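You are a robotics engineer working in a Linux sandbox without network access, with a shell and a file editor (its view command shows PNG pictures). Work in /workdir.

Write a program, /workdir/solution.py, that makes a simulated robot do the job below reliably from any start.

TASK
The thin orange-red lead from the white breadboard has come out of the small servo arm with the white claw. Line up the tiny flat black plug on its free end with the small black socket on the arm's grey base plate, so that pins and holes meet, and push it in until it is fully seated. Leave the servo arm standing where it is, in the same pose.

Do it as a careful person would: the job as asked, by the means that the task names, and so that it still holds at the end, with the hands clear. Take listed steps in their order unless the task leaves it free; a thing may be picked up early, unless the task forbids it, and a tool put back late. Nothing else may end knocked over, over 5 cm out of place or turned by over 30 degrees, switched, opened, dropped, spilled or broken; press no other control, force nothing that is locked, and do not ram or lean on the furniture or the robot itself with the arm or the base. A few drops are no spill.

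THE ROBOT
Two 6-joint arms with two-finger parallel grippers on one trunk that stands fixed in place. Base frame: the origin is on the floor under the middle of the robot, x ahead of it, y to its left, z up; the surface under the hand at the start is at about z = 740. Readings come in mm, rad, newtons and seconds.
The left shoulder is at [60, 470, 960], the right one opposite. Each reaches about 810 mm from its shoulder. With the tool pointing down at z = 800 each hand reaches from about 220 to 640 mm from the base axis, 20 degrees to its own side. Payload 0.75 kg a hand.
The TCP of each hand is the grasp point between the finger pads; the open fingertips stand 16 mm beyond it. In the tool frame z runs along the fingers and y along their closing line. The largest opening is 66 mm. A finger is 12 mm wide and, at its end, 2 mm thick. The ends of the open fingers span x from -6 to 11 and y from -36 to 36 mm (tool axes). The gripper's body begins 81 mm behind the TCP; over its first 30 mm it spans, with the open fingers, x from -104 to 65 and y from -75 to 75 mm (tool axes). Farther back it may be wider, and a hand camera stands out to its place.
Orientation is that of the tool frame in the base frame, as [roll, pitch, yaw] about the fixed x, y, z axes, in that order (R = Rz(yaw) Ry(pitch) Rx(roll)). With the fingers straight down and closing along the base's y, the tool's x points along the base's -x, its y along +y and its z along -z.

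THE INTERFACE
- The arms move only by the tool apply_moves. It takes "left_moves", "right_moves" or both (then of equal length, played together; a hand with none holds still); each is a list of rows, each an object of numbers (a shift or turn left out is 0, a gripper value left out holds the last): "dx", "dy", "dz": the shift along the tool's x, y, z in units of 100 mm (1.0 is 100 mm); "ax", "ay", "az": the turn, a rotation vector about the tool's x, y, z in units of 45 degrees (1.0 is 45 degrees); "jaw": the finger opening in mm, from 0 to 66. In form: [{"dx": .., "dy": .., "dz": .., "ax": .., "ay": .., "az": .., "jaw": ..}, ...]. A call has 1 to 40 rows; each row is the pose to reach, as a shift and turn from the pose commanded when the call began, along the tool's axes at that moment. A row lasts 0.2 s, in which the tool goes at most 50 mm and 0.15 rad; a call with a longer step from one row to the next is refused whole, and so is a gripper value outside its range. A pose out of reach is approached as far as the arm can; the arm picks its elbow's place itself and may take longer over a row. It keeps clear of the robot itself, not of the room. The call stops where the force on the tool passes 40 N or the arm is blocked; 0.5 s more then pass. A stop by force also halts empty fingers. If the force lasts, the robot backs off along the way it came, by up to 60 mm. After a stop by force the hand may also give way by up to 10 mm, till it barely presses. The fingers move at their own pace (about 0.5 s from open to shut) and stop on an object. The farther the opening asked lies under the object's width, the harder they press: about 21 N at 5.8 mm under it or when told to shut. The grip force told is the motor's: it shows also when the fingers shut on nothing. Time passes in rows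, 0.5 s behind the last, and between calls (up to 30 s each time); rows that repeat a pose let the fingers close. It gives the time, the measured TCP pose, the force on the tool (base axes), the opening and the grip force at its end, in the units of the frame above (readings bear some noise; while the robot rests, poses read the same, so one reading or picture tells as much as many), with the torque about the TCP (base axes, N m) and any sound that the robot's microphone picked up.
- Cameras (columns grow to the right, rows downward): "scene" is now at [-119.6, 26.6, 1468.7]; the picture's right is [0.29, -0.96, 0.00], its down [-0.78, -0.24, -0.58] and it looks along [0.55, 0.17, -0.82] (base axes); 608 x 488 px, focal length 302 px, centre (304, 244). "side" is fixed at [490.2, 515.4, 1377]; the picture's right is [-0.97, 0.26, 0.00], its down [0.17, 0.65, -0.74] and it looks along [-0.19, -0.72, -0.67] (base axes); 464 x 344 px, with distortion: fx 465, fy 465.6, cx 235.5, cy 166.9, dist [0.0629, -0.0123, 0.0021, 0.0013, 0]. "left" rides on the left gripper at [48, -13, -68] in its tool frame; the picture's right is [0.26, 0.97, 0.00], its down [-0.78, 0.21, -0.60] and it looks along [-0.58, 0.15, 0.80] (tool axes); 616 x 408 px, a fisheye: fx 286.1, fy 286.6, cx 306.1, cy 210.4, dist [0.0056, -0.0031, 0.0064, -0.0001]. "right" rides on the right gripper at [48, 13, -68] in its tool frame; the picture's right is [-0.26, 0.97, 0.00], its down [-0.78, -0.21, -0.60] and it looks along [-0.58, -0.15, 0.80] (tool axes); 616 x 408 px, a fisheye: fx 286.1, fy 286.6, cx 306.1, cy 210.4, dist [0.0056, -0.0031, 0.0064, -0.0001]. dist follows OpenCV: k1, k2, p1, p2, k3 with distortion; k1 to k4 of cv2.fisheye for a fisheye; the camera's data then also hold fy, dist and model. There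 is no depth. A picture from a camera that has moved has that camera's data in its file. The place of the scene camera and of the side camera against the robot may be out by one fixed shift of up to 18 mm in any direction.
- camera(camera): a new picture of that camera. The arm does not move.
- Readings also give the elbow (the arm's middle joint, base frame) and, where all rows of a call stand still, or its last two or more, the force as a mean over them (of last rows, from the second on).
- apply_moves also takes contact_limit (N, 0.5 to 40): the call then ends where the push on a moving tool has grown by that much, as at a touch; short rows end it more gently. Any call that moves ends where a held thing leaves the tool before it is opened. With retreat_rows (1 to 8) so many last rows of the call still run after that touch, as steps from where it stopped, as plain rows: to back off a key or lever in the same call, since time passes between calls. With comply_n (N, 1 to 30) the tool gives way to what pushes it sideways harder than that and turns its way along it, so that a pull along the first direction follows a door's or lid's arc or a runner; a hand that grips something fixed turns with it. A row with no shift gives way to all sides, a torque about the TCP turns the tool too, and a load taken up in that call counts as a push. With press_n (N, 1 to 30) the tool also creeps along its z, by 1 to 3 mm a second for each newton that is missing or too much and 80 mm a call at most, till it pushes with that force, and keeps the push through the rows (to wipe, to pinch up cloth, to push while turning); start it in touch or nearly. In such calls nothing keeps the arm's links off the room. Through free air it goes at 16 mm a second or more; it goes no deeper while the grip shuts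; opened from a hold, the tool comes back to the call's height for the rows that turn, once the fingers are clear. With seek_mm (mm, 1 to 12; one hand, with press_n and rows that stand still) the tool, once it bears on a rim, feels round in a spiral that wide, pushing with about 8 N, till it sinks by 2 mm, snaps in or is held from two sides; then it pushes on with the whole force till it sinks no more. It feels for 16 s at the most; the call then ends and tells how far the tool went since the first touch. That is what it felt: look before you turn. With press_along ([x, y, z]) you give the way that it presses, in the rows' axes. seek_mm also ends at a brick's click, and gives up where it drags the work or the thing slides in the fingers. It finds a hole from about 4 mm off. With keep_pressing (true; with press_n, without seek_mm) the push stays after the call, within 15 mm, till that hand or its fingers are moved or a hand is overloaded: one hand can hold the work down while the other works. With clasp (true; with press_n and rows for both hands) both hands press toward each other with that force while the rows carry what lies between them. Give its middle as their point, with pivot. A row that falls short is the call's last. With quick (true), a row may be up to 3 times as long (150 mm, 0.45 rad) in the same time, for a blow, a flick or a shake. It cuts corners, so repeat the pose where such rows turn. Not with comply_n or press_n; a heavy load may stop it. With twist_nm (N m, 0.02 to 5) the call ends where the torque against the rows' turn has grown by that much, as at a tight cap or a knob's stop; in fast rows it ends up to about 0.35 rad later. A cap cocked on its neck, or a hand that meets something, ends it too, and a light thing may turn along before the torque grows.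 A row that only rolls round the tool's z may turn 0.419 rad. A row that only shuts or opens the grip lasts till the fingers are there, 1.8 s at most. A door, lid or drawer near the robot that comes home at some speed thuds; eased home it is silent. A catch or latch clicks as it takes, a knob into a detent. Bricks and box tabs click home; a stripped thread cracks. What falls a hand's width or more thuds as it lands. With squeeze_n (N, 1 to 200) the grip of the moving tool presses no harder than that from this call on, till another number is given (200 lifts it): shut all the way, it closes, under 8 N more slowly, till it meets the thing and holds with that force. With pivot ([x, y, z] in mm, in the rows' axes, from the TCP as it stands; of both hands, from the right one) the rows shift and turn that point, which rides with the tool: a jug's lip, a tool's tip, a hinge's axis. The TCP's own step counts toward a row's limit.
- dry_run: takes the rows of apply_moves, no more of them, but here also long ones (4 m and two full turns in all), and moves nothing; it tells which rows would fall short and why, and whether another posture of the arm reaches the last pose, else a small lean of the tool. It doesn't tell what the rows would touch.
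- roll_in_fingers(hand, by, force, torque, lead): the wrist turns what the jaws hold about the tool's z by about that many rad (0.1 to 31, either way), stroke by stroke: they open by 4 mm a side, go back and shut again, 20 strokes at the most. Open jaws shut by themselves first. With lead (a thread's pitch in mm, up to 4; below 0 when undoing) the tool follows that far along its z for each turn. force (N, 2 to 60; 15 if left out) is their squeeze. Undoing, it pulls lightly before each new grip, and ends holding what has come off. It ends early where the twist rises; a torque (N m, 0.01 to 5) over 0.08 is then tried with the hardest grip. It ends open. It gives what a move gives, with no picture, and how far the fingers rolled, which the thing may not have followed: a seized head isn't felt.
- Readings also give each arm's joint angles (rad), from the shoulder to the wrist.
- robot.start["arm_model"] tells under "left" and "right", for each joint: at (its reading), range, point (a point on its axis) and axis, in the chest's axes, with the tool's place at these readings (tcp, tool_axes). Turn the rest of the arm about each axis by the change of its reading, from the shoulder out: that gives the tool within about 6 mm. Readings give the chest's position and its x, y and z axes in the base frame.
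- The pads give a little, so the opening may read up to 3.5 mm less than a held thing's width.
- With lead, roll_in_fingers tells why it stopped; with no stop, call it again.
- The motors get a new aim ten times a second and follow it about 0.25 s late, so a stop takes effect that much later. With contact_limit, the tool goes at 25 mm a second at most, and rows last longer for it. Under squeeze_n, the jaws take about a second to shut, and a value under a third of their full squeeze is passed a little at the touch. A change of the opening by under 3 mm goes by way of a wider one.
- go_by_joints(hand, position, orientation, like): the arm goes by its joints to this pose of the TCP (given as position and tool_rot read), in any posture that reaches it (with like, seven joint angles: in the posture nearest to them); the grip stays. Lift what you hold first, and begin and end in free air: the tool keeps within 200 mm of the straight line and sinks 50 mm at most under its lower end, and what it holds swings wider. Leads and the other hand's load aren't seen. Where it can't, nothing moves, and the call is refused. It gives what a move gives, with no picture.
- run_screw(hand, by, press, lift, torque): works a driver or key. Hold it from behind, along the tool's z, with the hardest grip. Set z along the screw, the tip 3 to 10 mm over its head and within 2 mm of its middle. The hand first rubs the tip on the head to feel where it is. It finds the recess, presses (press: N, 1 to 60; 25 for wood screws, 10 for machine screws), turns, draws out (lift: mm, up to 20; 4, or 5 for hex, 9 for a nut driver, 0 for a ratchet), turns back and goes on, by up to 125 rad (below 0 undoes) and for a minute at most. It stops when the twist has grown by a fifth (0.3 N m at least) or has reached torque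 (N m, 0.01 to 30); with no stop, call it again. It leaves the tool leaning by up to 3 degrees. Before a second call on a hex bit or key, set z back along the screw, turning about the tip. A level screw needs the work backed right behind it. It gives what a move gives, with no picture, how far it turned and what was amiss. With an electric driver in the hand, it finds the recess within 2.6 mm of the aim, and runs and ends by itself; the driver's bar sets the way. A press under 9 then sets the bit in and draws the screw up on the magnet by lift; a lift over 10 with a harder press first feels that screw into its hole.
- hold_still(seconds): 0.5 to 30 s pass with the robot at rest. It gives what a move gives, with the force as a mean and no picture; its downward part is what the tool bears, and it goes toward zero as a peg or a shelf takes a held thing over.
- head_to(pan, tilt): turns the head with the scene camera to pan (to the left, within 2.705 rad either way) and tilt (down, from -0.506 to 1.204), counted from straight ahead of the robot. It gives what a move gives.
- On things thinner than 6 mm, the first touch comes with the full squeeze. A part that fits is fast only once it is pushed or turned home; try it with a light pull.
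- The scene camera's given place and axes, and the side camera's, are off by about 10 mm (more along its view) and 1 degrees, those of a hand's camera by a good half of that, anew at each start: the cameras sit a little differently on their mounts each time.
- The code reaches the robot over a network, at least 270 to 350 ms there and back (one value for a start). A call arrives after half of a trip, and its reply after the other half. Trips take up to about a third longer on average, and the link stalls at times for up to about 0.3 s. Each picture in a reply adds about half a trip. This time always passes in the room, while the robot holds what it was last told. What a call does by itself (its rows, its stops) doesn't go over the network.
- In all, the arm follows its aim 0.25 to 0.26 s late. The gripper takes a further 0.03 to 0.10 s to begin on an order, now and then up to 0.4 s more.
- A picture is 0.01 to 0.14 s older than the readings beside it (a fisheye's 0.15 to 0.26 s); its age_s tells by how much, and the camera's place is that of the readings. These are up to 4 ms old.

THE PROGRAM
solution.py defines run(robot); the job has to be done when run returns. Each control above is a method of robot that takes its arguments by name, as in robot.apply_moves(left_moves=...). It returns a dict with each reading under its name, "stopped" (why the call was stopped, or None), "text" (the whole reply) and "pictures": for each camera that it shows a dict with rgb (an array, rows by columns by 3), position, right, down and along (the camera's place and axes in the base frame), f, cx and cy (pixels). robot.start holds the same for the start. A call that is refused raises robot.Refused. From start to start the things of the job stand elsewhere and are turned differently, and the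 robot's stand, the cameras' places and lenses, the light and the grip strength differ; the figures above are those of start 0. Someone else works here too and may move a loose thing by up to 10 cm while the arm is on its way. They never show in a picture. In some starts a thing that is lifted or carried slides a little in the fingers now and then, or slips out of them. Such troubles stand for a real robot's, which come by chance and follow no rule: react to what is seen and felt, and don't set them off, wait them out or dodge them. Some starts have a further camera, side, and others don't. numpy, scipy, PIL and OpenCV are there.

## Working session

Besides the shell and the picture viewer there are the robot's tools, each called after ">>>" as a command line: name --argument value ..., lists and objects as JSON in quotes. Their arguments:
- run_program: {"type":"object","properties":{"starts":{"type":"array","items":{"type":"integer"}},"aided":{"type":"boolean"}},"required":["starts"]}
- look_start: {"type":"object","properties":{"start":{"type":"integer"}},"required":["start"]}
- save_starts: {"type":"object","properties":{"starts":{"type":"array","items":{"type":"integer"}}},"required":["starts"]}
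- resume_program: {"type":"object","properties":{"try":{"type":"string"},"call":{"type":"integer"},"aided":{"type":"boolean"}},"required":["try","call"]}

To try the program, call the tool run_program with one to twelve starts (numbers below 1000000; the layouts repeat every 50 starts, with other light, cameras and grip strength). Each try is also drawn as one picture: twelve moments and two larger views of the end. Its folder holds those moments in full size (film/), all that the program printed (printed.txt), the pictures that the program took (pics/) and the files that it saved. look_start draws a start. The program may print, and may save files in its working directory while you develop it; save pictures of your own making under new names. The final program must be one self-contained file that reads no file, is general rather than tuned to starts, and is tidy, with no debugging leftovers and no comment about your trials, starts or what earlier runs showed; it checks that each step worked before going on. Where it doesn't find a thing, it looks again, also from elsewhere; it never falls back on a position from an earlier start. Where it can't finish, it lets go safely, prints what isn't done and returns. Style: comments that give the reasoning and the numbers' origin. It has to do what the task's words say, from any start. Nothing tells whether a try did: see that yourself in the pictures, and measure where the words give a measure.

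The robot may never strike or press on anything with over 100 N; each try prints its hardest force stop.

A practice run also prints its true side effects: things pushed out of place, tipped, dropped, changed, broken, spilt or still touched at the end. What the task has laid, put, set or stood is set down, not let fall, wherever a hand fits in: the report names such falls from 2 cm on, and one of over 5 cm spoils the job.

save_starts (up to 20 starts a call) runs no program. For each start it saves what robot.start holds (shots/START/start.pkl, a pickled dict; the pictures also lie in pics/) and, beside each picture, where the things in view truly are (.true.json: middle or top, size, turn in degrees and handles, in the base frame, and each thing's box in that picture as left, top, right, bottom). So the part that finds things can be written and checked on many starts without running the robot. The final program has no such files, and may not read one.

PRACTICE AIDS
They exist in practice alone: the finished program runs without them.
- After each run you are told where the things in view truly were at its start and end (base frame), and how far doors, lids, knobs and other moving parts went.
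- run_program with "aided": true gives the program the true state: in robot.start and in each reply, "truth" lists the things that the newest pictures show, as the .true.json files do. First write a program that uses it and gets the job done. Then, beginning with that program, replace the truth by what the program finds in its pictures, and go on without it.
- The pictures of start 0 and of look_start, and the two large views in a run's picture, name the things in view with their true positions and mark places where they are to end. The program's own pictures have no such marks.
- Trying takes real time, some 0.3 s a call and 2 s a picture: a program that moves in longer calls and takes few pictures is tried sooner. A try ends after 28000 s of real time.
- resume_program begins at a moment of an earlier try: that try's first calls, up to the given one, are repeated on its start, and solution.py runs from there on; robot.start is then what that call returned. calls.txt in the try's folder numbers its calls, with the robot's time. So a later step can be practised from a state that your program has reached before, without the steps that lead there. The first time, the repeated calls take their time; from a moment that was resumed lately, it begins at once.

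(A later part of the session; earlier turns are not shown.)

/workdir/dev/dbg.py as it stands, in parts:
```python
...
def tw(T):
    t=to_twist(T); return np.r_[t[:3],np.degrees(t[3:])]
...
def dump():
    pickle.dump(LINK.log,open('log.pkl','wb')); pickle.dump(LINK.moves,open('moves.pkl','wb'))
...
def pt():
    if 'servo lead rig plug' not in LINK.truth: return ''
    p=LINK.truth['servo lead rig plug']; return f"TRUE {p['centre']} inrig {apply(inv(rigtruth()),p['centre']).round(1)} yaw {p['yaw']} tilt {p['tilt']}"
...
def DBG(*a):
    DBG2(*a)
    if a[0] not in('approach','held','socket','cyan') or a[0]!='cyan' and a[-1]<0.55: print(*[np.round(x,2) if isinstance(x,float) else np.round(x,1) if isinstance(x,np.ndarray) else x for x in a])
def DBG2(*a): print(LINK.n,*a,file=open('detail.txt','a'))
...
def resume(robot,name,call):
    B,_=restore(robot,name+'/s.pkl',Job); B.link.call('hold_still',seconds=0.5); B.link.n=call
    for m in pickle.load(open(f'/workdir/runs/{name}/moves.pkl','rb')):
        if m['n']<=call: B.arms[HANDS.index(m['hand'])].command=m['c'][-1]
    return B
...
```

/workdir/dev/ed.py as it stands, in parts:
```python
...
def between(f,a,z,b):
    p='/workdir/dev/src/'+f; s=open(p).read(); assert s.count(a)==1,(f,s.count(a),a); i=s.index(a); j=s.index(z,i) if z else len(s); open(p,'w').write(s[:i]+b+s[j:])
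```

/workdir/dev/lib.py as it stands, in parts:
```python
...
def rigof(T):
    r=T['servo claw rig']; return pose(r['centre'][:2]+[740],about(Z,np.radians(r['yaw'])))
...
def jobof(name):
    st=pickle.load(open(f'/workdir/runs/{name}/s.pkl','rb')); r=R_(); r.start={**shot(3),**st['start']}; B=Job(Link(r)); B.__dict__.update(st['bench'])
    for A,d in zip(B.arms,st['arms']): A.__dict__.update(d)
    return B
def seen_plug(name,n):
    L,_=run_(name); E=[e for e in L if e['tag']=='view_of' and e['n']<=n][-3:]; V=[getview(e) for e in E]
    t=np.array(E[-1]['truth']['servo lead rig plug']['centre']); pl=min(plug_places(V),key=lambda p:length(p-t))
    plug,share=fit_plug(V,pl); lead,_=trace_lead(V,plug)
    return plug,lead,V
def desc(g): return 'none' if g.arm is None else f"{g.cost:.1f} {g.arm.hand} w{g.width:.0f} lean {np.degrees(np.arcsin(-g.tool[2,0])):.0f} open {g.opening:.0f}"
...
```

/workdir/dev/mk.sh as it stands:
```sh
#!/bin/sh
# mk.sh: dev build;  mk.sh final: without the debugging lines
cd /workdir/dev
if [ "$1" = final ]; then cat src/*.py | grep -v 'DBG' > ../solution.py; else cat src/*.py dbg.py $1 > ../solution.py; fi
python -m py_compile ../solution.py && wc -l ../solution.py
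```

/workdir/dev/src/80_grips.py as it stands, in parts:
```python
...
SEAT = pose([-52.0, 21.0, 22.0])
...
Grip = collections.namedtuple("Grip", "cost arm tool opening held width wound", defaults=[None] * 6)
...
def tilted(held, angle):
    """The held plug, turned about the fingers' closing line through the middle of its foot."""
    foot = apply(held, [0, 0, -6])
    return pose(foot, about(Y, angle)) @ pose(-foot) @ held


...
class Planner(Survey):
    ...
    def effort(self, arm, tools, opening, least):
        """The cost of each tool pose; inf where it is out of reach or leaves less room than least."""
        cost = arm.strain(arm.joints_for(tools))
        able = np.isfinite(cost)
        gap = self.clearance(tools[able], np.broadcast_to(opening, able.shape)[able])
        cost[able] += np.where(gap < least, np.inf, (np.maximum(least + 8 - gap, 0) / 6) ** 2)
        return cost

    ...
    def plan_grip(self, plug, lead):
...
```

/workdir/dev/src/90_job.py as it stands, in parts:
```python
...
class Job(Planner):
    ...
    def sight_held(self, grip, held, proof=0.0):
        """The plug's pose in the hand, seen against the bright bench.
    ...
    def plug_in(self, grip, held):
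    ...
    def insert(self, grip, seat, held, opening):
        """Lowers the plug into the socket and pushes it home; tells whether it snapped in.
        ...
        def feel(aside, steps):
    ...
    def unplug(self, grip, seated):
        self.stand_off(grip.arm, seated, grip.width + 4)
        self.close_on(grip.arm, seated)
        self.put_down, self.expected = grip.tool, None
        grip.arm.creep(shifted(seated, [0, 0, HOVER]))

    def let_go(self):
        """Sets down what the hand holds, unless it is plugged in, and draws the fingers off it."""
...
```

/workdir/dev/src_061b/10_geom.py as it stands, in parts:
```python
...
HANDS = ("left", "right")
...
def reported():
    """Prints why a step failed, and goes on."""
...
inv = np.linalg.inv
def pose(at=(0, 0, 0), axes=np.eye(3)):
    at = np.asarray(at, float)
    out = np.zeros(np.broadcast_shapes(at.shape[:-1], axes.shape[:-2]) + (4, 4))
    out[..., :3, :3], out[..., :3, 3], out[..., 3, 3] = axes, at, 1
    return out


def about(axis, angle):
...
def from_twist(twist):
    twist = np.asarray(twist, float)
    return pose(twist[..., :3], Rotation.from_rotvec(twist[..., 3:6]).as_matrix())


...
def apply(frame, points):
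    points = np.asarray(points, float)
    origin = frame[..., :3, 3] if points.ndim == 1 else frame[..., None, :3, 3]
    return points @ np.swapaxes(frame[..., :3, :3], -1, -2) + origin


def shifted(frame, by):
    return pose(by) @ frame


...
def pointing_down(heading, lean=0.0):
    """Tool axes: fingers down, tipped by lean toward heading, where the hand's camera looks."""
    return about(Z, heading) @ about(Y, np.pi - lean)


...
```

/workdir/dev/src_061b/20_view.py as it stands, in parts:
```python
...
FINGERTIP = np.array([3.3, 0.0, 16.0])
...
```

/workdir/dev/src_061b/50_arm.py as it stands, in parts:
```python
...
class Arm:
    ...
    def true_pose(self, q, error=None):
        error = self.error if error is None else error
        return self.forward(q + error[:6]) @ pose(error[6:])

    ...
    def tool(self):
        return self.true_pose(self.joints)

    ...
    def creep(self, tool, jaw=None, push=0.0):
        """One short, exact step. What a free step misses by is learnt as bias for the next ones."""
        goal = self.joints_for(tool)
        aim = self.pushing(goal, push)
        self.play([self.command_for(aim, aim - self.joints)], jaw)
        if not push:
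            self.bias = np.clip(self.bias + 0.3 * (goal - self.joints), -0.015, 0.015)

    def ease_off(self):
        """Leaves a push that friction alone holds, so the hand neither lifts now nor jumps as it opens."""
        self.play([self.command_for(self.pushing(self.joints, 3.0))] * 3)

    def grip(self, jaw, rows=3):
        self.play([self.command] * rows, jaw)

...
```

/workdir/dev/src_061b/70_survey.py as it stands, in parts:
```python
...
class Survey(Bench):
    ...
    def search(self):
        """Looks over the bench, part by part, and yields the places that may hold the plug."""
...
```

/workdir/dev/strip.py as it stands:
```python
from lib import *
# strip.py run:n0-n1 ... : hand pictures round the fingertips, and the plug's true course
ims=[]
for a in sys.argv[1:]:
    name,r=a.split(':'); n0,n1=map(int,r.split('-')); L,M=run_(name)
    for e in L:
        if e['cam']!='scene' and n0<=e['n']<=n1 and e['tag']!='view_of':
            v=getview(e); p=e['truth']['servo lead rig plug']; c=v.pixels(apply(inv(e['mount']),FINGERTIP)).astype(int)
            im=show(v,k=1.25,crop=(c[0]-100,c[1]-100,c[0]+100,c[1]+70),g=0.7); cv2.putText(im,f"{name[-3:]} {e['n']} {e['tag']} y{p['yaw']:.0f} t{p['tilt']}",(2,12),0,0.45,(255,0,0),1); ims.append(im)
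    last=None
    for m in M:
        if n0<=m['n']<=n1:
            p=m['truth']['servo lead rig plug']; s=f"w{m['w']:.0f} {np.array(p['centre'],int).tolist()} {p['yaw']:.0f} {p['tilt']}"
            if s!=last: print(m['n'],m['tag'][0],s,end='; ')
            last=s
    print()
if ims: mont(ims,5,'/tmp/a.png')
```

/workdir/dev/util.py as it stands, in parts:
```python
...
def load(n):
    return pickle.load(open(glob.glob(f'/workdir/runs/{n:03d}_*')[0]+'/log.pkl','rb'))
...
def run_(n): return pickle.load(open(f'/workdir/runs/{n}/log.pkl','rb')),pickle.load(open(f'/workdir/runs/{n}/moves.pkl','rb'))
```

View /workdir/runs/064_start535/film.png

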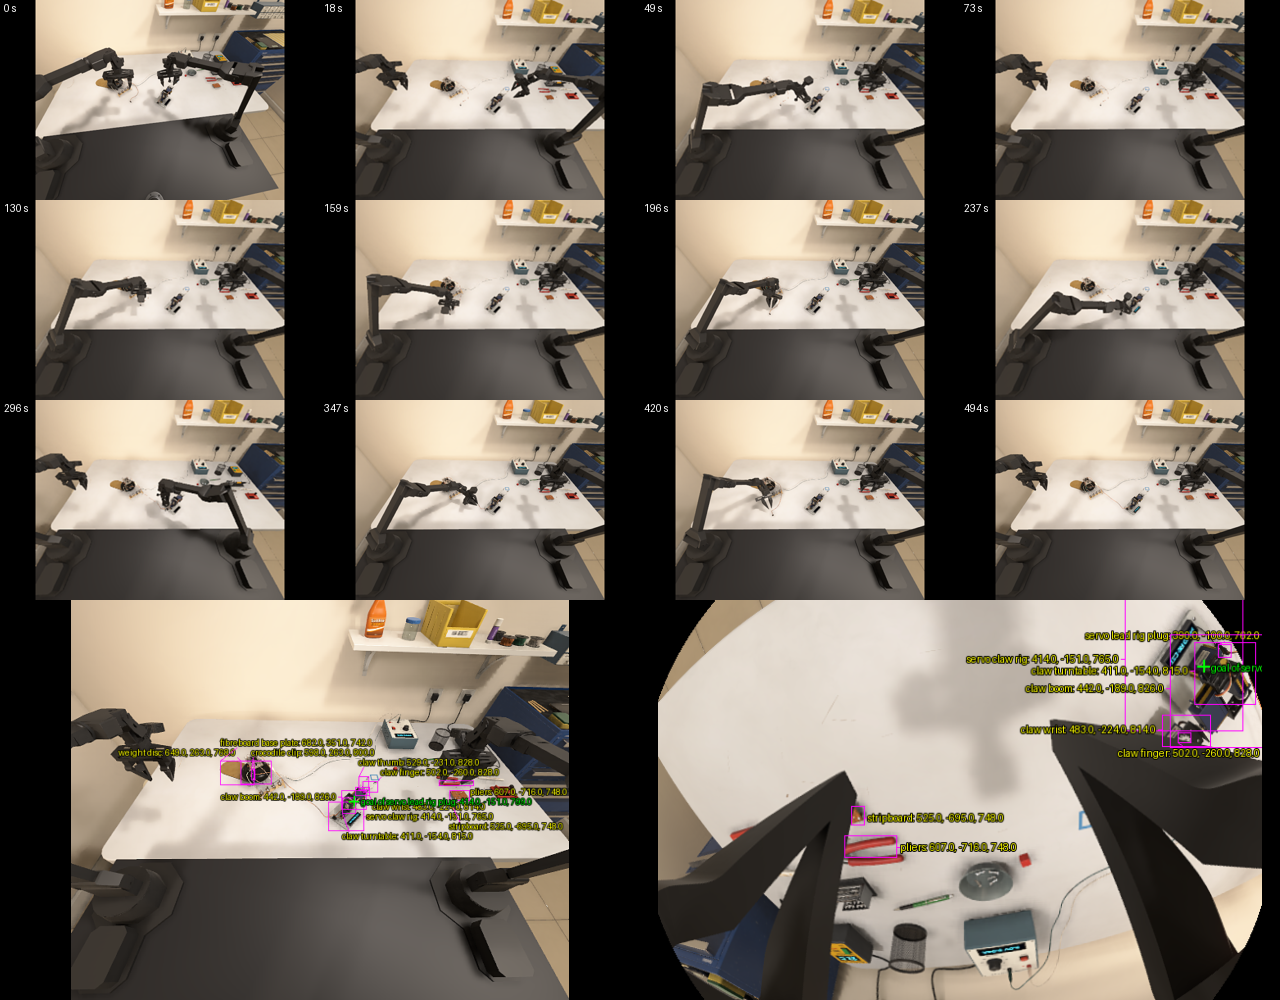

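```bash
cd /workdir/dev; cat > t_pop.py <<'E'
from lib import *
np.set_printoptions(precision=1,suppress=True,linewidth=200)
for a in sys.argv[1:]:
    name,r=a.split(':'); n0,n1=map(int,r.split('-')); L,M=run_(name); B=jobof(name); first=None
    for m in M:
        if n0<=m['n']<=n1:
            A=B.arms[HANDS.index(m['hand'])]; T=inv(B.rig@SEAT)@A.true_pose(m['q'])@pose(FINGERTIP)
            if first is None: first=T
            p=m['truth']['servo lead rig plug']
            print(m['n'],m['tag'],'tip',T[:3,3],np.degrees(Rotation.from_matrix(T[:3,:3]@first[:3,:3].T).as_rotvec()),'w',m['w'],'F',np.array(m['F']),'plug',apply(inv(rigof(m['truth'])),p['centre'])-[-52,21,22],p['yaw'],p['tilt'])
E
python t_pop.py 064_start535:105-130 064_start535:217-236; python strip.py 064_start535:90-130 064_start535:205-230 >/dev/null; ls ../runs/064_start535/pics | tail -5;  ls ../runs/064_start535/pics | wc -l
```

```text
105 creep tip [-0.3  0.9  0.3] [0. 0. 0.] w 11.4 F [-3.3 12.6 -0.8] plug [-2.4  0.7  3. ] -43.0 1
106 creep tip [-1.4 -0.1 -0.6] [-0.3  0.1 -0.1] w 11.4 F [ 2.4 -7.8  1.6] plug [-3.9 -0.7  2. ] -43.0 1
107 creep tip [-0.7  1.5 -1.5] [ 0.  -0.2  0. ] w 11.4 F [-5.  12.6  6. ] plug [-3.1  1.4  1. ] -43.0 2
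108 creep tip [-0.4  1.1 -1.5] [-0.  -0.  -0.3] w 11.4 F [-6.8 18.3  8.3] plug [-2.4  0.7  1. ] -43.0 1
109 creep tip [-0.2  0.6 -1.7] [-0.2 -0.1 -0.2] w 11.4 F [ 4.4 -9.3  9.6] plug [-2.4  0.7  1. ] -43.0 2
110 creep tip [-0.1  0.7 -1.6] [-0.2 -0.2 -0.3] w 11.4 F [ 2.6 -5.4 11.6] plug [-2.4  0.7  1. ] -43.0 2
111 creep tip [-0.   0.9 -1.6] [-0.2 -0.4 -0.1] w 11.4 F [  9.2 -22.   16.9] plug [-2.4  0.7  1. ] -43.0 2
112 creep tip [-0.   0.9 -1.6] [-0.2 -0.4 -0.1] w 11.4 F [  8.6 -18.7  17.1] plug [-2.4  0.7  1. ] -43.0 2
113 creep tip [-0.1  0.7 -1.7] [-0.2 -0.4 -0.2] w 11.4 F [ 1.   1.2 12.6] plug [-2.4  0.7  1. ] -43.0 2
114 ease_off tip [-0.1  0.5 -1.7] [-0.3 -0.3 -0.3] w 11.4 F [ 0.9 -1.8  4.4] plug [-2.4  0.7  1. ] -43.0 1
115 creep tip [-0.1  0.7 -1.6] [-0.3 -0.2 -0.3] w 11.4 F [-0.6  4.8 11.2] plug [-2.4  0.7  1. ] -43.0 1
116 creep tip [-0.1  0.9 -1.6] [-0.3 -0.2 -0.3] w 11.4 F [  7.  -14.7  16.7] plug [-2.4  0.7  1. ] -43.0 1
117 creep tip [-0.1  0.9 -1.6] [-0.3 -0.2 -0.4] w 11.4 F [ 3.8 -8.9 17.4] plug [-2.4  0.7  1. ] -43.0 1
118 creep tip [-0.1  0.7 -1.7] [-0.4 -0.2 -0.4] w 11.4 F [-3.2 10.1 12.8] plug [-2.4  0.7  1. ] -43.0 1
119 ease_off tip [-0.1  0.6 -1.7] [-0.5 -0.1 -0.1] w 11.6 F [1.4 0.3 3.1] plug [-2.4  0.7  1. ] -43.0 0
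120 grip tip [-0.   0.6 -1.5] [-0.4 -0.1 -0.1] w 16.5 F [-2.9  7.2 -0.4] plug [-3.9 -0.7  1. ] -69.0 16
121 creep tip [-0.5  0.1 -1.8] [-0.7 -0.  -0. ] w 20.5 F [ 3.7 -8.3 -1.9] plug [-4.6 -1.3  1. ] -75.0 20
122 creep tip [ 0.3  0.2 -1.2] [-0.7 -0.2 -0. ] w 25.5 F [-0.6  1.8 -1. ] plug [-5.3 -0.6  1. ] -78.0 18
123 creep tip [-2.6  0.4 -1.9] [-0.3 -0.1 -0.2] w 25.5 F [  9.9 -20.9  -9.5] plug [-9.6 -1.9 -1. ] -82.0 18
124 creep tip [-3.6 -0.2  0.6] [-0.6 -0.  -0.2] w 25.5 F [  8.7 -19.6 -10.1] plug [-16.5   4.  -14. ] -98.0 15
125 creep tip [-3.7 -0.1  3.8] [-0.6 -0.1 -0.2] w 25.5 F [  8.3 -18.7 -10. ] plug [-17.1   6.2 -16. ] -98.0 11
126 creep tip [-6.2  1.4  5.7] [-0.7 -0.2  0.2] w 25.5 F [ 11.1 -22.3  -8.5] plug [-17.1   6.2 -16. ] -98.0 11
127 creep tip [-9.4  0.4  8.9] [-0.5 -0.1 -0.2] w 25.5 F [  9.  -18.7  -9.9] plug [-17.1   6.2 -16. ] -98.0 11
128 creep tip [-12.5   0.7  11.5] [-0.5  0.1 -0.3] w 25.5 F [  8.5 -20.7  -9.3] plug [-17.1   6.2 -16. ] -98.0 11
129 creep tip [-15.3   1.4  17.1] [-0.6 -0.2  0.1] w 25.5 F [  9.7 -21.2  -7.9] plug [-17.1   6.2 -16. ] -98.0 10
130 follow tip [-35.2   2.2  41. ] [-0.6 -0.1 -0.2] w 25.5 F [  8.  -17.4  -7.8] plug [-17.1   6.2 -16. ] -98.0 10
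217 creep tip [1.2 0.7 5.6] [0. 0. 0.] w 11.4 F [ 4.1 -6.5  4.5] plug [-0.3 -0.1  3. ] -43.0 4
218 creep tip [2.4 0.5 5.9] [ 0.1 -0.5 -0.3] w 11.4 F [  6.  -11.3   0.3] plug [0.4 0.6 4. ] -43.0 4
219 creep tip [1.4 0.2 4.4] [-0.1 -0.1 -0.2] w 11.4 F [-3.1  7.4  4.3] plug [-0.3 -0.1  2. ] -43.0 4
220 creep tip [1.2 0.3 2.7] [ 0.1 -0.2 -0.1] w 11.6 F [ 1.  -1.2  3. ] plug [-0.3 -0.1  1. ] -43.0 1
221 creep tip [1.6 0.5 2.4] [ 0.2 -0.5 -0. ] w 11.4 F [ 10.2 -18.2   8.4] plug [-0.3 -0.1  0. ] -43.0 0
222 creep tip [1.6 0.7 2.4] [-0.1 -0.6  0.2] w 11.4 F [ 12.8 -26.1  15.2] plug [-0.3 -0.1  0. ] -43.0 0
223 creep tip [1.5 0.7 2.3] [-0.1 -0.7  0.2] w 11.4 F [ 12.2 -24.3  15.2] plug [-0.3 -0.1  0. ] -43.0 0
224 creep tip [1.5 0.5 2.3] [-0.1 -0.7  0.2] w 11.4 F [  6.5 -16.9   8.7] plug [-0.3 -0.1  0. ] -43.0 0
225 ease_off tip [1.5 0.4 2.3] [-0.1 -0.8  0.1] w 11.4 F [  7.2 -19.2   1.3] plug [-0.3 -0.1  0. ] -43.0 0
226 grip tip [1.2 0.2 2.3] [-0.1 -0.7  0.2] w 16.3 F [-2.6  6.2 -0.2] plug [-0.3 -0.1  0. ] -43.0 0
227 creep tip [ 1.5 -0.8  2.2] [-0.1 -0.9 -0.2] w 20.3 F [  6.  -15.8  -2.7] plug [-0.3 -0.1  0. ] -43.0 0
228 creep tip [1.6 0.1 2.4] [-0.1 -1.   0.3] w 25.5 F [ 2.2 -4.7 -2.1] plug [-0.3 -0.1  0. ] -43.0 0
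229 creep tip [0.2 0.9 3. ] [ 0.1 -0.5  0.5] w 25.5 F [  9.6 -19.5  -9.8] plug [-0.3 -0.1  0. ] -43.0 0
230 creep tip [-0.9  1.   5.9] [ 0.  -0.7  0.2] w 25.5 F [ 11.3 -23.2  -9.2] plug [-0.3 -0.1  0. ] -43.0 0
231 creep tip [-2.4 -0.9  7.1] [ 0.1 -0.7 -0. ] w 25.5 F [ 11.9 -23.9  -7.8] plug [-0.3 -0.1  0. ] -43.0 0
232 creep tip [-4.9 -0.  10.9] [ 0.1 -0.7 -0.1] w 25.5 F [ 10.8 -23.8  -8. ] plug [-0.3 -0.1  0. ] -43.0 0
233 creep tip [-6.5  0.3 14. ] [ 0.1 -0.7 -0. ] w 25.5 F [ 11.6 -23.2  -7.1] plug [-0.3 -0.1  0. ] -43.0 0
234 creep tip [-9.8 -0.9 17.3] [ 0.1 -0.7  0. ] w 25.5 F [ 11.  -22.6  -7.2] plug [-0.3 -0.1  0. ] -43.0 0
235 creep tip [-13.   -1.   22.3] [-0.4 -0.9  0.1] w 25.5 F [  9.9 -22.4  -8.2] plug [-0.3 -0.1  0. ] -43.0 0
236 follow tip [-32.3  -1.2  46.3] [-0.  -0.8  0.3] w 25.5 F [  9.7 -18.9  -7.4] plug [-0.3 -0.1  0. ] -43.0 0
239_left.png
243_left.json
243_left.png
271_right.json
271_right.png
122
```

View /tmp/a.png

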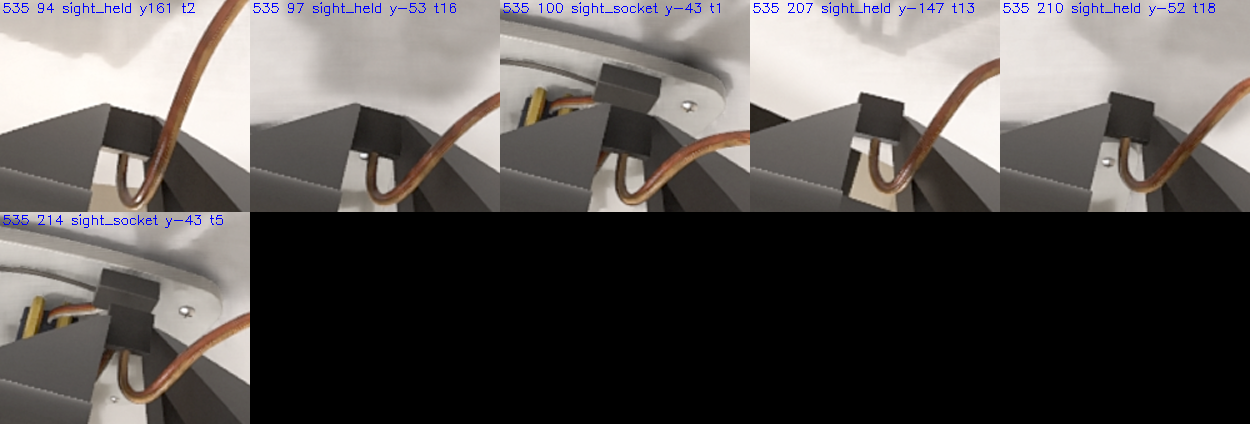

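```bash
cd /workdir/dev; grep -E '^(8[0-9]|9[0-9]|10[0-9]|19[0-9]|2[01][0-9]) ' ../runs/064_start535/detail.txt | cut -c1-200; python strip.py 064_start535:78-100; cat t_dep.py
```

```text
80 moved 0.0 563
81 approach [-0.69  0.08 -0.08] [0.19 0.19 0.42] 0.9714285714285714
83 approach [-1.02  0.09  0.6 ] [ 0.35 -0.1   0.27] 0.9722222222222222
85 approach [-0.47 -0.19  0.79] [ 0.11 -0.18  0.06] 0.975609756097561
94 held 11.4 [-2.61 -0.   -0.05] [-0.26  1.58  0.25] 0.8904320987654322
94 held [356.2 198.  764.4] yaw 162 tilt 1 TRUE [356.0, 197.0, 764.0] inrig [-279.8  215.    24. ] yaw 161.0 tilt 2
95 moved 0.0 563
95 seat 0.30436593080620045 [0. 0. 0. 0. 0. 0.]
97 held 11.4 [ 0.06 -0.   -0.02] [0.   0.55 0.43] 0.8904320987654322
97 held [383.  -61.2 764.7] yaw -54 tilt 17 TRUE [378.0, -60.0, 766.0] inrig [-88.4  42.   26. ] yaw -53.0 tilt 16
97 seat 0.32248127166324203 [0. 0. 0. 0. 0. 0.]
100 socket [-0.72  0.32 -0.3 ] [-0.2  -0.04  0.1 ] 0.7272727272727273
100 hover [-57.7  21.7  29.1] yaw -0 tilt 0 TRUE [384.0, -94.0, 771.0] inrig [-60.8  21.2  31. ] yaw -43.0 tilt 1
101 ins 0 8 0 [-3.38  0.41  3.41  0.42  0.67  0.26] 11.4
102 ins 0 6 0 [-0.21 -0.32  5.94  0.06  0.24 -0.07] 11.4
103 ins 0 4 0 [-1.23  0.12  1.57 -0.11  0.29 -0.02] 11.4
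104 ins 0 3 0 [-0.4   1.1   1.24  0.21  0.13  0.06] 11.4
105 ins 0 2 0 [0.37 0.55 2.35 0.12 0.02 0.15] 11.4
106 ins 0 1 0 [-0.72 -0.37  1.37 -0.15  0.12  0.06] 11.4
107 ins 0 0 0 [ 0.02  1.21  0.57  0.13 -0.16  0.17] 11.4
108 ins 0 -0.7 0 [ 0.29  0.84  0.5   0.08 -0.   -0.16] 11.4
109 ins 0 -1 0 [ 0.51  0.33  0.32 -0.1  -0.12 -0.06] 11.4
193 moved 0.003552397868561279 563
194 approach [-1.77 -1.22 -0.34] [-0.27  0.78  0.78] 0.9743589743589743
196 approach [0.51 0.29 1.03] [-1.37  1.74  0.89] 0.9811320754716981
198 approach [0.36 0.62 1.05] [-1.82  2.09  0.67] 0.9836065573770492
207 held 11.4 [ 1.09 -0.01 -0.03] [ 0.85 -0.79  0.14] 0.9151785714285714
207 held [349.7 184.6 760.1] yaw -147 tilt 17 TRUE [348.0, 185.0, 759.0] inrig [-277.4  200.7   19. ] yaw -147.0 tilt 13
208 moved 0.007104795737122558 563
208 seat 0.276923930892995 [0. 0. 0. 0. 0. 0.]
210 held 11.4 [ 0.14 -0.01 -0.04] [ 0.43 -0.14  0.54] 0.9151785714285714
210 held [380.8 -56.4 765. ] yaw -52 tilt 14 TRUE [378.0, -57.0, 764.0] inrig [-90.4  44.2  24. ] yaw -52.0 tilt 18
210 seat 0.2830476174622067 [0. 0. 0. 0. 0. 0.]
211 slack 11.885262586401591
214 socket [-0.42  0.02  0.75] [-0.14 -0.19 -0.01] 0.7157894736842105
214 hover [-59.   21.7  28.8] yaw -0 tilt 0 TRUE [385.0, -95.0, 769.0] inrig [-59.4  21.2  29. ] yaw -43.0 tilt 5
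215 ins 0 8 0 [-2.52  0.86  4.35 -0.06  0.5  -0.02] 11.4
216 ins 0 6 0 [-0.84  0.47  5.05 -0.07  0.5   0.02] 11.4
217 ins 0 4 0 [-0.26  0.58  3.35 -0.15  0.22  0.26] 11.4
218 ins 0 3 0 [ 1.02  0.47  3.59 -0.05 -0.25 -0.06] 11.4
219 ins 0 2 0 [-0.08  0.15  2.09 -0.24  0.1   0.09] 11.4
78 f w20 [345, 202, 746] 161 2; 92 g w11 [345, 202, 747] 161 2; 93 f w11 [356, 197, 764] 161 2; 96 f w11 [378, -60, 766] -53 16; 98 f w11 [384, -91, 767] -43 1; 99 c w11 [384, -94, 769] -43 1; 
from lib import *
import os
R=[]
for f in sorted(glob.glob('/workdir/runs/0[3-9]*/detail.txt')):
    name=f.split('/')[-2]
    if name<(sys.argv[1] if sys.argv[1:] else '033') or not os.path.exists(f.replace('detail.txt','moves.pkl')) or not os.path.exists(f.replace('detail.txt','s.pkl')): continue
    L={e['n']:e for e in pickle.load(open(f.replace('detail.txt','log.pkl'),'rb'))}; B=jobof(name); X=None
    for l in open(f):
        if ' approach ' in l: X=np.zeros(3)
        elif X is not None and (m:=re.match(r'\d+ held [\d.]+ \[(.*?)\]',l)): X+=np.array(m[1].split(),float)
        elif X is not None and (m:=re.match(r'(\d+) hover \[(.*?)\].*inrig \[(.*?)\].* tilt (\d+)',l)):
            e=L[int(m[1])]; a=B.arms[HANDS.index(e['cam'])]; a.link.state=e['state']
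            E=a.tool[:3,:3].T@B.rig[:3,:3]@(np.array(m[3].split(),float)-np.array(m[2].split(),float))
            r=unit((FINGERTIP-a.mount[:3,3])*[1,0,1]); p=np.cross([0,1,0],r)
            if int(m[4])<30: R.append([int(name[:3]),int(name[9:]),a.opening,np.degrees(np.arcsin(-a.tool[2,0])),X@r,E@r,X@p,E@p,E[1]])
            X=None
R=np.array(R)
for w in (R[:,2]<5,R[:,2]>5):
    S=R[w]; print(len(S),'err ray/perp/y mean',S[:,[5,7,8]].mean(0),'sd',S[:,[5,7,8]].std(0),'| without fit',(S[:,4]+S[:,5]).mean().round(2),(S[:,4]+S[:,5]).std().round(2),'slope',np.polyfit(S[:,4],S[:,5],1))
    print('; '.join(f"{s[1]:.0f} l{s[3]:.0f} {s[4]:.1f}>{s[5]:.1f}" for s in S[np.argsort(S[:,4])]))
```

```bash
cd /workdir/runs; for f in 0[4-6]*/printed.txt; do if grep -q "pop" $f; then echo "== $f"; grep -E "heard|came out|^ins|END|grip [0-9]" $f | cut -c1-90 | tr '\n' '|' | sed 's/  */ /g; s/heard: //g' | cut -c1-700; echo; fi; done; cd ../dev; sed -i 's/\[3-9\]/[3-9]/' t_dep.py; python t_dep.py 045 2>&1 | cut -c1-1500
```

```text
== 040_start117/printed.txt
[43] [347.8 -24.9 745.2] yaw -38 tilt 22 46 grip 3.6 right w3 lean -10 open 17| [70] ['snap']| [75] ['pop']|[82] the plug came out again when it was let go @attempt<run<run<<module>|[90] [ 480.6 -131. 757.4] yaw -74 tilt 17 46 grip 3.1 right w3 lean -21 open 22| [118] ['snap']|END 134 252.9 TRUE [502.0, -89.0, 762.0] inrig [-51.8 20.6 22. ] yaw -154.0 tilt 0|

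== 042_start117/printed.txt
 [80] ['pop']|

== 046_start107/printed.txt
[82] [310.7 122.6 748.5] yaw -157 tilt 29 46 grip 5.5 right w3 lean 27 open 19| [113] ['snap']|ins 0 1 0 [-0.8 0.2 0.6 -0. -0.3 -0.3] 2.0| [117] ['pop']|[127] the plug came out again when it was let go @attempt<run<run<<module>|END 355 897.6 TRUE [400.0, 26.0, 751.0] inrig [36.8 20.2 11. ] yaw 9.0 tilt 90|

== 047_start107/printed.txt
 [1] ['pop']| [123] ['snap']|

== 049_start20/printed.txt
[41] [357.5 182.2 745.9] yaw -105 tilt 1 46 grip 1.3 left w12 lean 41 open 20| [75] ['snap']|ins 0 -1 0 [-0.5 1.2 -2.8 0.3 -0. -0. ] 11.3| [82] ['pop']|[93] the plug came out again when it was let go @attempt<run<run<<module>|[153] [348.3 163.3 746.3] yaw -84 tilt 14 46 grip 3.2 left w3 lean 17 open 19| [185] ['snap']|ins 0 1 0 [-0.3 0.1 1.3 0. -0.2 0.1] 2.1|END 208 458.7 TRUE [367.0, -31.0, 762.0] inrig [-52. 20.9 22. ] yaw 25.0 tilt 0|

== 054_start318/printed.txt
[41] [485.5 33.4 746.7] yaw -28 tilt 1 46 grip 2.8 left w12 lean 37 open 28| [76] ['snap']|ins -2.5 6 0 [-2.9 -0.3 2.8 0.2 0.3 0.2] 11.2| [81] ['pop']|[113] [470.7 -53.2 745.3] yaw -46 tilt 17 46 grip 3.4 right w3 lean -16 open 14| [143] ['snap']|ins 0 1 0 [ 0.2 0.7 2. 0.3 -0.2 -0. ] 2.2|END 163 285.7 TRUE [463.0, -89.0, 762.0] inrig [-52.8 20.6 22. ] yaw -55.0 tilt 0|

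== 064_start535/printed.txt
[40] [435.4 125.8 746.8] yaw 150 tilt 1 46 grip 9.9 right w3 lean -20 open 21|[77] [346.4 202.3 745.8] yaw 162 tilt 3 45 grip 0.8 left w12 lean 39 open 20| [109] ['snap']|ins 0 -1 0 [ 0.5 0.3 0.3 -0.1 -0.1 -0.1] 11.4| [114] ['pop']| [115] ['snap']| [120] ['pop']|[130] the plug came out again when it was let go @attempt<run<run<<module>|[189] [336.3 176.6 747.7] yaw -146 tilt 13 46 grip 1.9 left w12 lean 47 open 20| [220] ['snap']|ins 0 1 0 [-0.2 0.3 0.4 -0. 0.1 0.2] 11.6|END 241 493.7 TRUE [390.0, -100.0, 762.0] inrig [-52.3 20.9 22. ] yaw -43.0 tilt 0|

54 err ray/perp/y mean [-0.37  0.21 -0.01] sd [1.83 0.77 0.44] | without fit -1.55 2.64 slope [0.51 0.23]
266 l50 -4.2>-2.2; 262 l37 -3.9>-1.4; 416 l52 -3.9>-2.4; 215 l-27 -3.7>3.0; 107 l58 -3.4>-1.3; 28 l-22 -2.8>2.0; 24 l50 -2.8>-4.0; 309 l47 -2.6>-0.9; 24 l50 -2.6>-4.3; 327 l44 -2.4>-2.2; 22 l50 -2.4>-3.6; 528 l-29 -2.2>-3.2; 403 l43 -2.2>-0.1; 27 l45 -2.2>-0.3; 157 l57 -2.1>-2.0; 326 l42 -2.0>-1.1; 203 l47 -1.9>-1.2; 322 l48 -1.8>-2.7; 26 l40 -1.8>-0.4; 23 l-23 -1.8>2.5; 107 l59 -1.7>-1.3; 545 l-23 -1.5>0.6; 306 l50 -1.4>-0.1; 311 l-28 -1.4>3.3; 444 l-26 -1.3>-0.4; 321 l49 -1.2>-1.6; 538 l52 -1.1>-1.5; 304 l48 -1.1>-0.1; 505 l36 -1.1>-1.0; 212 l25 -0.9>-0.6; 21 l40 -0.8>0.4; 412 l35 -0.8>0.6; 24 l43 -0.5>-0.4; 317 l-6 -0.5>-1.2; 205 l30 -0.5>-0.5; 74 l45 -0.3>-1.0; 447 l-29 -0.2>-0.0; 25 l47 -0.2>0.8; 323 l-25 -0.1>0.8; 301 l39 -0.0>-0.3; 449 l33 0.0>-0.3; 207 l32 0.1>2.5; 107 l24 0.1>5.9; 78 l-26 0.1>-1.2; 212 l31 0.2>1.0; 329 l4 0.3>1.2; 507 l41 0.3>-0.4; 301 l-23 0.3>0.4; 318 l-23 0.4>1.3; 325 l46 0.5>-0.9; 319 l44 0.7>-1.9; 200 l-28 0.7>0.4; 20 l29 0.9>1.0; 213 l7 1.0>0.3
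17 err ray/perp/y mean [-0.65 -0.4   0.03] sd [2.49 0.84 0.54] | without fit 0.22 1.97 slope [-1.06  0.28]
535 l35 -0.6>-0.5; 329 l-14 -0.5>1.3; 542 l-6 -0.5>1.2; 329 l-13 -0.3>1.5; 29 l-16 -0.2>-0.2; 520 l41 -0.0>0.4; 308 l-24 0.2>0.5; 70 l38 0.4>-0.2; 20 l39 0.5>1.0; 31 l44 0.9>-2.4; 535 l38 1.0>-3.6; 310 l29 1.1>-2.8; 314 l30 1.4>-1.0; 30 l49 1.6>-2.5; 20 l43 2.0>-1.2; 318 l35 2.2>4.4; 302 l43 5.5>-7.1
```

```bash
cd /workdir/dev; cat > t_dep2.py <<'E'
from lib import *
import os
R=[]
for f in sorted(glob.glob('/workdir/runs/0[3-9]*/detail.txt')):
    name=f.split('/')[-2]
    if name<(sys.argv[1] if sys.argv[1:] else '033') or not os.path.exists(f.replace('detail.txt','moves.pkl')) or not os.path.exists(f.replace('detail.txt','s.pkl')): continue
    txt=open(f).read()
    if not re.search(r'held 1[01]\.\d \[',txt): continue
    L={e['n']:e for e in pickle.load(open(f.replace('detail.txt','log.pkl'),'rb'))}; B=jobof(name); X=None
    for l in open(f):
        if (m:=re.match(r'\d+ socket \[(.*?)\] \[(.*?)\]',l)): X=np.r_[np.array(m[1].split(),float),np.radians(np.array(m[2].split(),float))]
        elif X is not None and (m:=re.match(r'(\d+) hover \[(.*?)\].*inrig \[(.*?)\].* tilt (\d+)',l)):
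            e=L[int(m[1])]; a=B.arms[HANDS.index(e['cam'])]; a.link.state=e['state']
            if a.opening<8 or int(m[4])>30: continue
            rig=B.rig@pose(SEAT[:3,3])@from_twist(X)@pose(-SEAT[:3,3]); T=inv(a.tool)@rig
            true,est=(apply(T,np.array(m[i].split(),float)) for i in(3,2))
            lean=np.arcsin(-a.tool[2,0]); tips=[2*np.sin(lean),0,max(-1.5,6*abs(np.sin(lean))-3)]
            plan=inv(pose(tips,pointing_down(0,lean))@pose(-FINGERTIP))[:3,3]
            S=about(Y,np.arctan2(*(plan-a.mount[:3,3])[[0,2]]))
            print(name,a.hand,f'lean {np.degrees(lean):.0f} tool',(true-plan).round(1),'sight true',((true-plan)@S).round(1),'est',((est-plan)@S).round(1),'tilt',m[4])
            R.append(np.r_[(true-plan)@S,(est-plan)@S])
R=np.array(R); print(R.mean(0),R.std(0),np.polyfit(R[:,3],R[:,2],1),np.corrcoef(R[:,3],R[:,2])[0,1],S)
E
python t_dep2.py 036
```

```text
036_start60 left lean 33 tool [ 0.9 -0.8 -0.7] sight true [ 0.5 -0.8 -1. ] est [ 0.2  0.2 -0.2] tilt 5
036_start64 left lean 32 tool [0.6 1.3 2.3] sight true [1.7 1.3 1.6] est [ 2.2 -0.2 -0.2] tilt 15
036_start68 left lean 31 tool [-1.9  0.9  1.5] sight true [-1.1  0.9  2.1] est [-0.9 -0.   0.6] tilt 5
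038_start102 left lean 24 tool [ 0.6 -0.  -0.9] sight true [ 0.1 -0.  -1.1] est [ 0.5  0.3 -1.4] tilt 24
038_start102 left lean 23 tool [ 0.4  0.3 -0.2] sight true [ 0.3  0.3 -0.4] est [ 0.5  0.  -2.6] tilt 25
038_start102 left lean 23 tool [ 0.3  0.3 -1.2] sight true [-0.3  0.3 -1.2] est [ 0.5 -0.1 -3.4] tilt 25
038_start102 left lean -33 tool [ 0.7  0.2 -1.5] sight true [-0.1  0.2 -1.7] est [-0.4 -0.   0.2] tilt 4
038_start60 left lean 30 tool [-0.8 -0.9  0.5] sight true [-0.5 -0.9  0.8] est [-0.5 -0.5  1.4] tilt 2
049_start20 left lean 39 tool [-1.4  0.7  0.9] sight true [-0.8  0.7  1.4] est [ 2.6 -0.   0.5] tilt 3
050_start20 left lean 43 tool [-0.6  0.4  0.7] sight true [-0.2  0.4  0.9] est [-0.6  0.2  2. ] tilt 3
050_start29 left lean -16 tool [-1.3  0.3 -1. ] sight true [-1.6  0.3 -0.3] est [-1.3 -0.  -0.1] tilt 1
050_start30 left lean 49 tool [ 0.8 -0.1 -0.5] sight true [ 0.5 -0.1 -0.8] est [0.5 0.3 1.7] tilt 1
050_start31 left lean 44 tool [-0.3  0.2 -1.8] sight true [-1.1  0.2 -1.4] est [-0.8  0.2  1. ] tilt 2
051_start70 left lean 38 tool [0.3 0.6 0.4] sight true [0.4 0.6 0.2] est [ 0.8 -0.   0.4] tilt 8
053_start302 left lean 43 tool [ 0.3  0.1 -1.7] sight true [-0.5  0.1 -1.6] est [-0.   0.4  5.5] tilt 6
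053_start302 left lean 43 tool [-0.1  0.7 -1.3] sight true [-0.7  0.7 -1.1] est [-0.4  0.4  5.8] tilt 6
053_start308 left lean -24 tool [ 0.2 -0.2  0.8] sight true [ 0.6 -0.2  0.6] est [ 0.4 -0.   0.1] tilt 1
053_start310 left lean 29 tool [ 0.9 -0.5 -1.5] sight true [ 0.1 -0.5 -1.7] est [0.2 0.6 1.1] tilt 2
053_start314 left lean 30 tool [-1.2  0.8 -0.1] sight true [-1.1  0.8  0.4] est [-0.5  0.2  1.4] tilt 6
054_start318 left lean 35 tool [-6.9  0.5  1.5] sight true [-5.4  0.5  4.4] est [-4.9  0.   0. ] tilt 5
054_start329 left lean -13 tool [0.2 0.5 1.8] sight true [0.9 0.5 1.6] est [ 0.6 -0.1  0.1] tilt 1
056_start329 left lean -14 tool [-0.3  0.4  1.4] sight true [0.3 0.4 1.5] est [ 1.4 -0.3  0.1] tilt 1
064_start520 left lean 41 tool [ 0.1 -0.   0.6] sight true [ 0.4 -0.   0.5] est [ 0.4 -0.1  0.1] tilt 5
064_start535 left lean 38 tool [-1.2 -0.5 -4.5] sight true [-2.9 -0.5 -3.7] est [-2.7 -0.  -0. ] tilt 1
064_start535 left lean 35 tool [ 1.4 -0.5  0.1] sight true [ 1.4 -0.5 -0.5] est [ 1.3  0.  -0. ] tilt 5
064_start542 right lean -6 tool [ 0.4 -0.7  1.5] sight true [ 1.  -0.7  1.1] est [ 1. -0. -0.] tilt 2
[-0.32  0.14  0.03  0.01  0.05  0.54] [1.41 0.55 1.61 1.44 0.23 1.86] [-0.05  0.03] -0.047681153367649186 [[ 0.9   0.   -0.44]
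 [ 0.    1.    0.  ]
 [ 0.44  0.    0.9 ]]
```

```bash
cd /workdir/dev; cat > /tmp/e.py <<'E'
import sys; sys.path.insert(0,'/workdir/dev')
from ed import *
f='90_job.py'
between(f,'        def feel(aside, steps):','    def unplug(','''        def goes_in(aside, steps):
            for z, angle, push in steps:
                if self.link.snapped or abs(arm.opening - opening) > 1.5:
                    break
                tool = shifted(seat @ inv(tilted(held, angle)), aside * along + [0, 0, z])
                if np.isfinite(self.effort(arm, tool[None], grip.width, -1.5)[0]):
                    arm.creep(tool, push=push)
                    (DBG if self.link.snapped else DBG2)('ins', aside, z, round(np.degrees(angle)), tw(inv(seat) @ arm.tool @ held), arm.opening)
            return self.link.snapped and self.push_home(arm)

        if goes_in(0, lowering):
            return True
        # A plug that bears on the socket too soon sits farther along the line of sight than it seemed.
        sight = seat[:3, 3] - apply(home, arm.mount[:3, 3])
        likely = (seat - arm.tool @ held)[2, 3] * np.clip(sight @ along / (abs(sight[2]) + 1), -1.5, 1.5)
        asides = sorted((0, -2.5, 2.5, -5, 5), key=lambda aside: abs(aside - likely))
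        return (any(goes_in(aside, lowering[1:]) for aside in filter(None, asides))
                or any(goes_in(aside, lowering[1:] + rocking) for aside in asides[:3]))

    def push_home(self, arm):
        """Presses the plug right down; tells whether it stays in once the hand eases off.

        It snaps in up to 2 mm off its seat, and pops out within 6 s if the hand keeps it there.
        """
        for push in (4, 8, 8, 8, 3):
            arm.creep(arm.tool, push=push)
        arm.ease_off()
        return self.link.snapped

''')
E
python /tmp/e.py; grep -l plug_in y*.py; cat y11.py y12.py
```

```text
def run(robot):
    B=resume(robot,'054_start329',31); l,r=B.arms
    try:
        # shove the base plate sideways with shut fingers
        a=apply(B.rig,[-20,75,3]); b=apply(B.rig,[-20,-10,3])
        R=pointing_down(bearing(a-l.shoulder),0.1)
        best=None
        for h in np.arange(0,6.28,0.2):
            A=pose(a,pointing_down(h,0.6))@pose(-FINGERTIP); c=B.effort(l,np.array([A,shifted(A,0.35*(b-a))]),2.,5.).max()+l.strain(l.joints_for(shifted(A,b-a)))
            if best is None or c<best[0]: best=(c,A)
        A=best[1]; print(best[0])
        B.travel(l,A@STAND_OFF,2); l.follow(l.sweep(l.tool,A)); l.follow(l.sweep(l.tool,shifted(A,b-a))); l.follow(l.sweep(l.tool,A@STAND_OFF)); B.park(l)
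        for _ in range(4):
            with reported(): print(B.attempt())
            with reported(): B.let_go()
            if B.link.snapped: break
        print(pt())
    except Failed as f: print(f)
    finally: dump()
def run(robot):
    B=resume(robot,'054_start329',31)
    try:
        for _ in range(4):
            with reported(): print(B.attempt())
            with reported(): B.let_go()
            if B.link.snapped: break
        print(pt(),B.enough)
    finally: dump()
```

```bash
cd /workdir/dev; cat > t_g.py <<'E'
from lib import *
name,n=sys.argv[1],int(sys.argv[2])
B=jobof(name); B.__dict__.pop('at_rest',0); plug,lead,_=seen_plug(name,n); g=B.plan_grip(plug,lead); print(desc(g))
pickle.dump(tuple(g._replace(arm=g.arm.hand)),open(f'/workdir/runs/{name}/grip{n}.pkl','wb'))
E
python t_g.py 064_start535 77; cat > y15.py <<'E'
def run(robot):
    B=resume(robot,'064_start535',93); g=Grip(*pickle.load(open('/workdir/runs/064_start535/grip77.pkl','rb'))); g=g._replace(arm=B.arms[HANDS.index(g.arm)])
    B.working,B.put_down=g.arm,g.tool
    try:
        with reported(): B.plug_in(g,B.sight_held(g,g.held))
        with reported(): B.let_go()
        print(pt())
    finally: dump()
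E
./mk.sh y15.py
```

```text
0.8 left w12 lean 39 open 20
1875 ../solution.py
```

>>> resume_program --try "064_start535" --call 93 --aided true

```text
start 535: the program ran to its end; ended at 324 s after 93 calls; force stops 0; side effects: none; picture: runs/065_start535/film.png
truly, at the start (base frame, mm): servo lead rig plug middle [433.0, 125.0, 746.0], turned 149.0 degrees; servo claw rig middle [414.0, -151.0, 765.0], turned -43.0 degrees; claw boom middle [442.0, -190.0, 826.0], turned to -0.0 degrees (shut -25.0, open 50.0); claw turntable middle [412.0, -154.0, 815.0], turned to -0.0 degrees (shut -75.0, open 75.0); claw wrist middle [483.0, -224.0, 815.0], turned to 0.0 degrees (shut -75.0, open 75.0); claw finger middle [502.0, -260.0, 828.0], turned to 17.5 degrees (shut 0.0, open 35.0); claw thumb middle [529.0, -231.0, 828.0], turned to 17.5 degrees (shut 0.0, open 35.0); pan knob middle [524.0, 219.0, 769.0], turned to 0.0 degrees (shut -150.0, open 150.0); knob board middle [572.0, 187.0, 760.0], turned -52.0 degrees; crocodile clip middle [600.0, 262.0, 800.0], turned -142.0 degrees; claw wire middle [616.0, 244.0, 798.0]; roll wire middle [603.0, 266.0, 793.0]; pan wire middle [605.0, 265.0, 794.0]; servo lead middle [625.0, 147.0, 758.0]; tilt wire middle [649.0, 230.0, 801.0]; crocodile clip middle [659.0, 188.0, 793.0], turned -142.0 degrees
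truly, at the end (base frame, mm): servo lead rig plug middle [389.0, -98.0, 762.0], turned -43.0 degrees; servo claw rig middle [412.0, -149.0, 765.0], turned -43.0 degrees; claw turntable middle [410.0, -152.0, 815.0], turned to -0.0 degrees (shut -75.0, open 75.0); claw boom middle [440.0, -188.0, 826.0], turned to -0.5 degrees (shut -25.0, open 50.0); claw wrist middle [481.0, -222.0, 814.0], turned to 0.2 degrees (shut -75.0, open 75.0); claw thumb middle [527.0, -229.0, 827.0], turned to 17.5 degrees (shut 0.0, open 35.0); claw finger middle [500.0, -258.0, 827.0], turned to 17.5 degrees (shut 0.0, open 35.0); servo lead middle [546.0, 84.0, 778.0]; claw knob middle [583.0, 144.0, 769.0], turned to -0.0 degrees (shut -150.0, open 150.0); knob board middle [572.0, 187.0, 760.0], turned -52.0 degrees; stripboard middle [525.0, -695.0, 748.0], turned -84.0 degrees; crocodile clip middle [657.0, 187.0, 793.0], turned -143.0 degrees; claw wire middle [616.0, 244.0, 798.0]; crocodile clip middle [599.0, 262.0, 800.0], turned -143.0 degrees; roll wire middle [603.0, 266.0, 793.0]; pan wire middle [605.0, 265.0, 794.0]
truly, parts that move: claw boom turns from -25 (shut) to 50 (open) degrees: -0 at the start, -0.5 to -0 on the way, -0.5 at the end; claw turntable turns from -75 (shut) to 75 (open) degrees: -0 at the start, -0.1 to -0 on the way, -0 at the end; claw wrist turns from -75 (shut) to 75 (open) degrees: 0 at the start, 0 to 0.2 on the way, 0.2 at the end; claw finger turns from 0 (shut) to 35 (open) degrees: 17.5 at the start, 17.5 to 17.5 on the way, 17.5 at the end; claw thumb turns from 0 (shut) to 35 (open) degrees: 17.5 at the start, 17.5 to 17.5 on the way, 17.5 at the end; pan knob turns from -150 (shut) to 150 (open) degrees: 0 at the start, 0 to 0 on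 the way, -0 at the end; claw knob turns from -150 (shut) to 150 (open) degrees: -0 at the start, -0 to -0 on the way, -0 at the end
  [119] ['heard: snap']
ins 2.5 -1 0 [ 2.9  0.2 -0.3 -0.1 -0.2  0.2] 11.4
  [123] ['heard: pop']
  [156] ['heard: snap']
ins 0 2 0 [-0.4 -0.2  0.3  0.1  0.3 -0.1] 11.4
  [162] ['heard: pop']
  [168] ['heard: snap']
ins 2.5 0 0 [ 2.2  0.4  0.   0.   0.1 -0.1] 11.4
  [169] ['heard: pop']
  [171] ['heard: snap']
TRUE [389.0, -98.0, 762.0] inrig [-51.6  21.6  22. ] yaw -43.0 tilt 0
```

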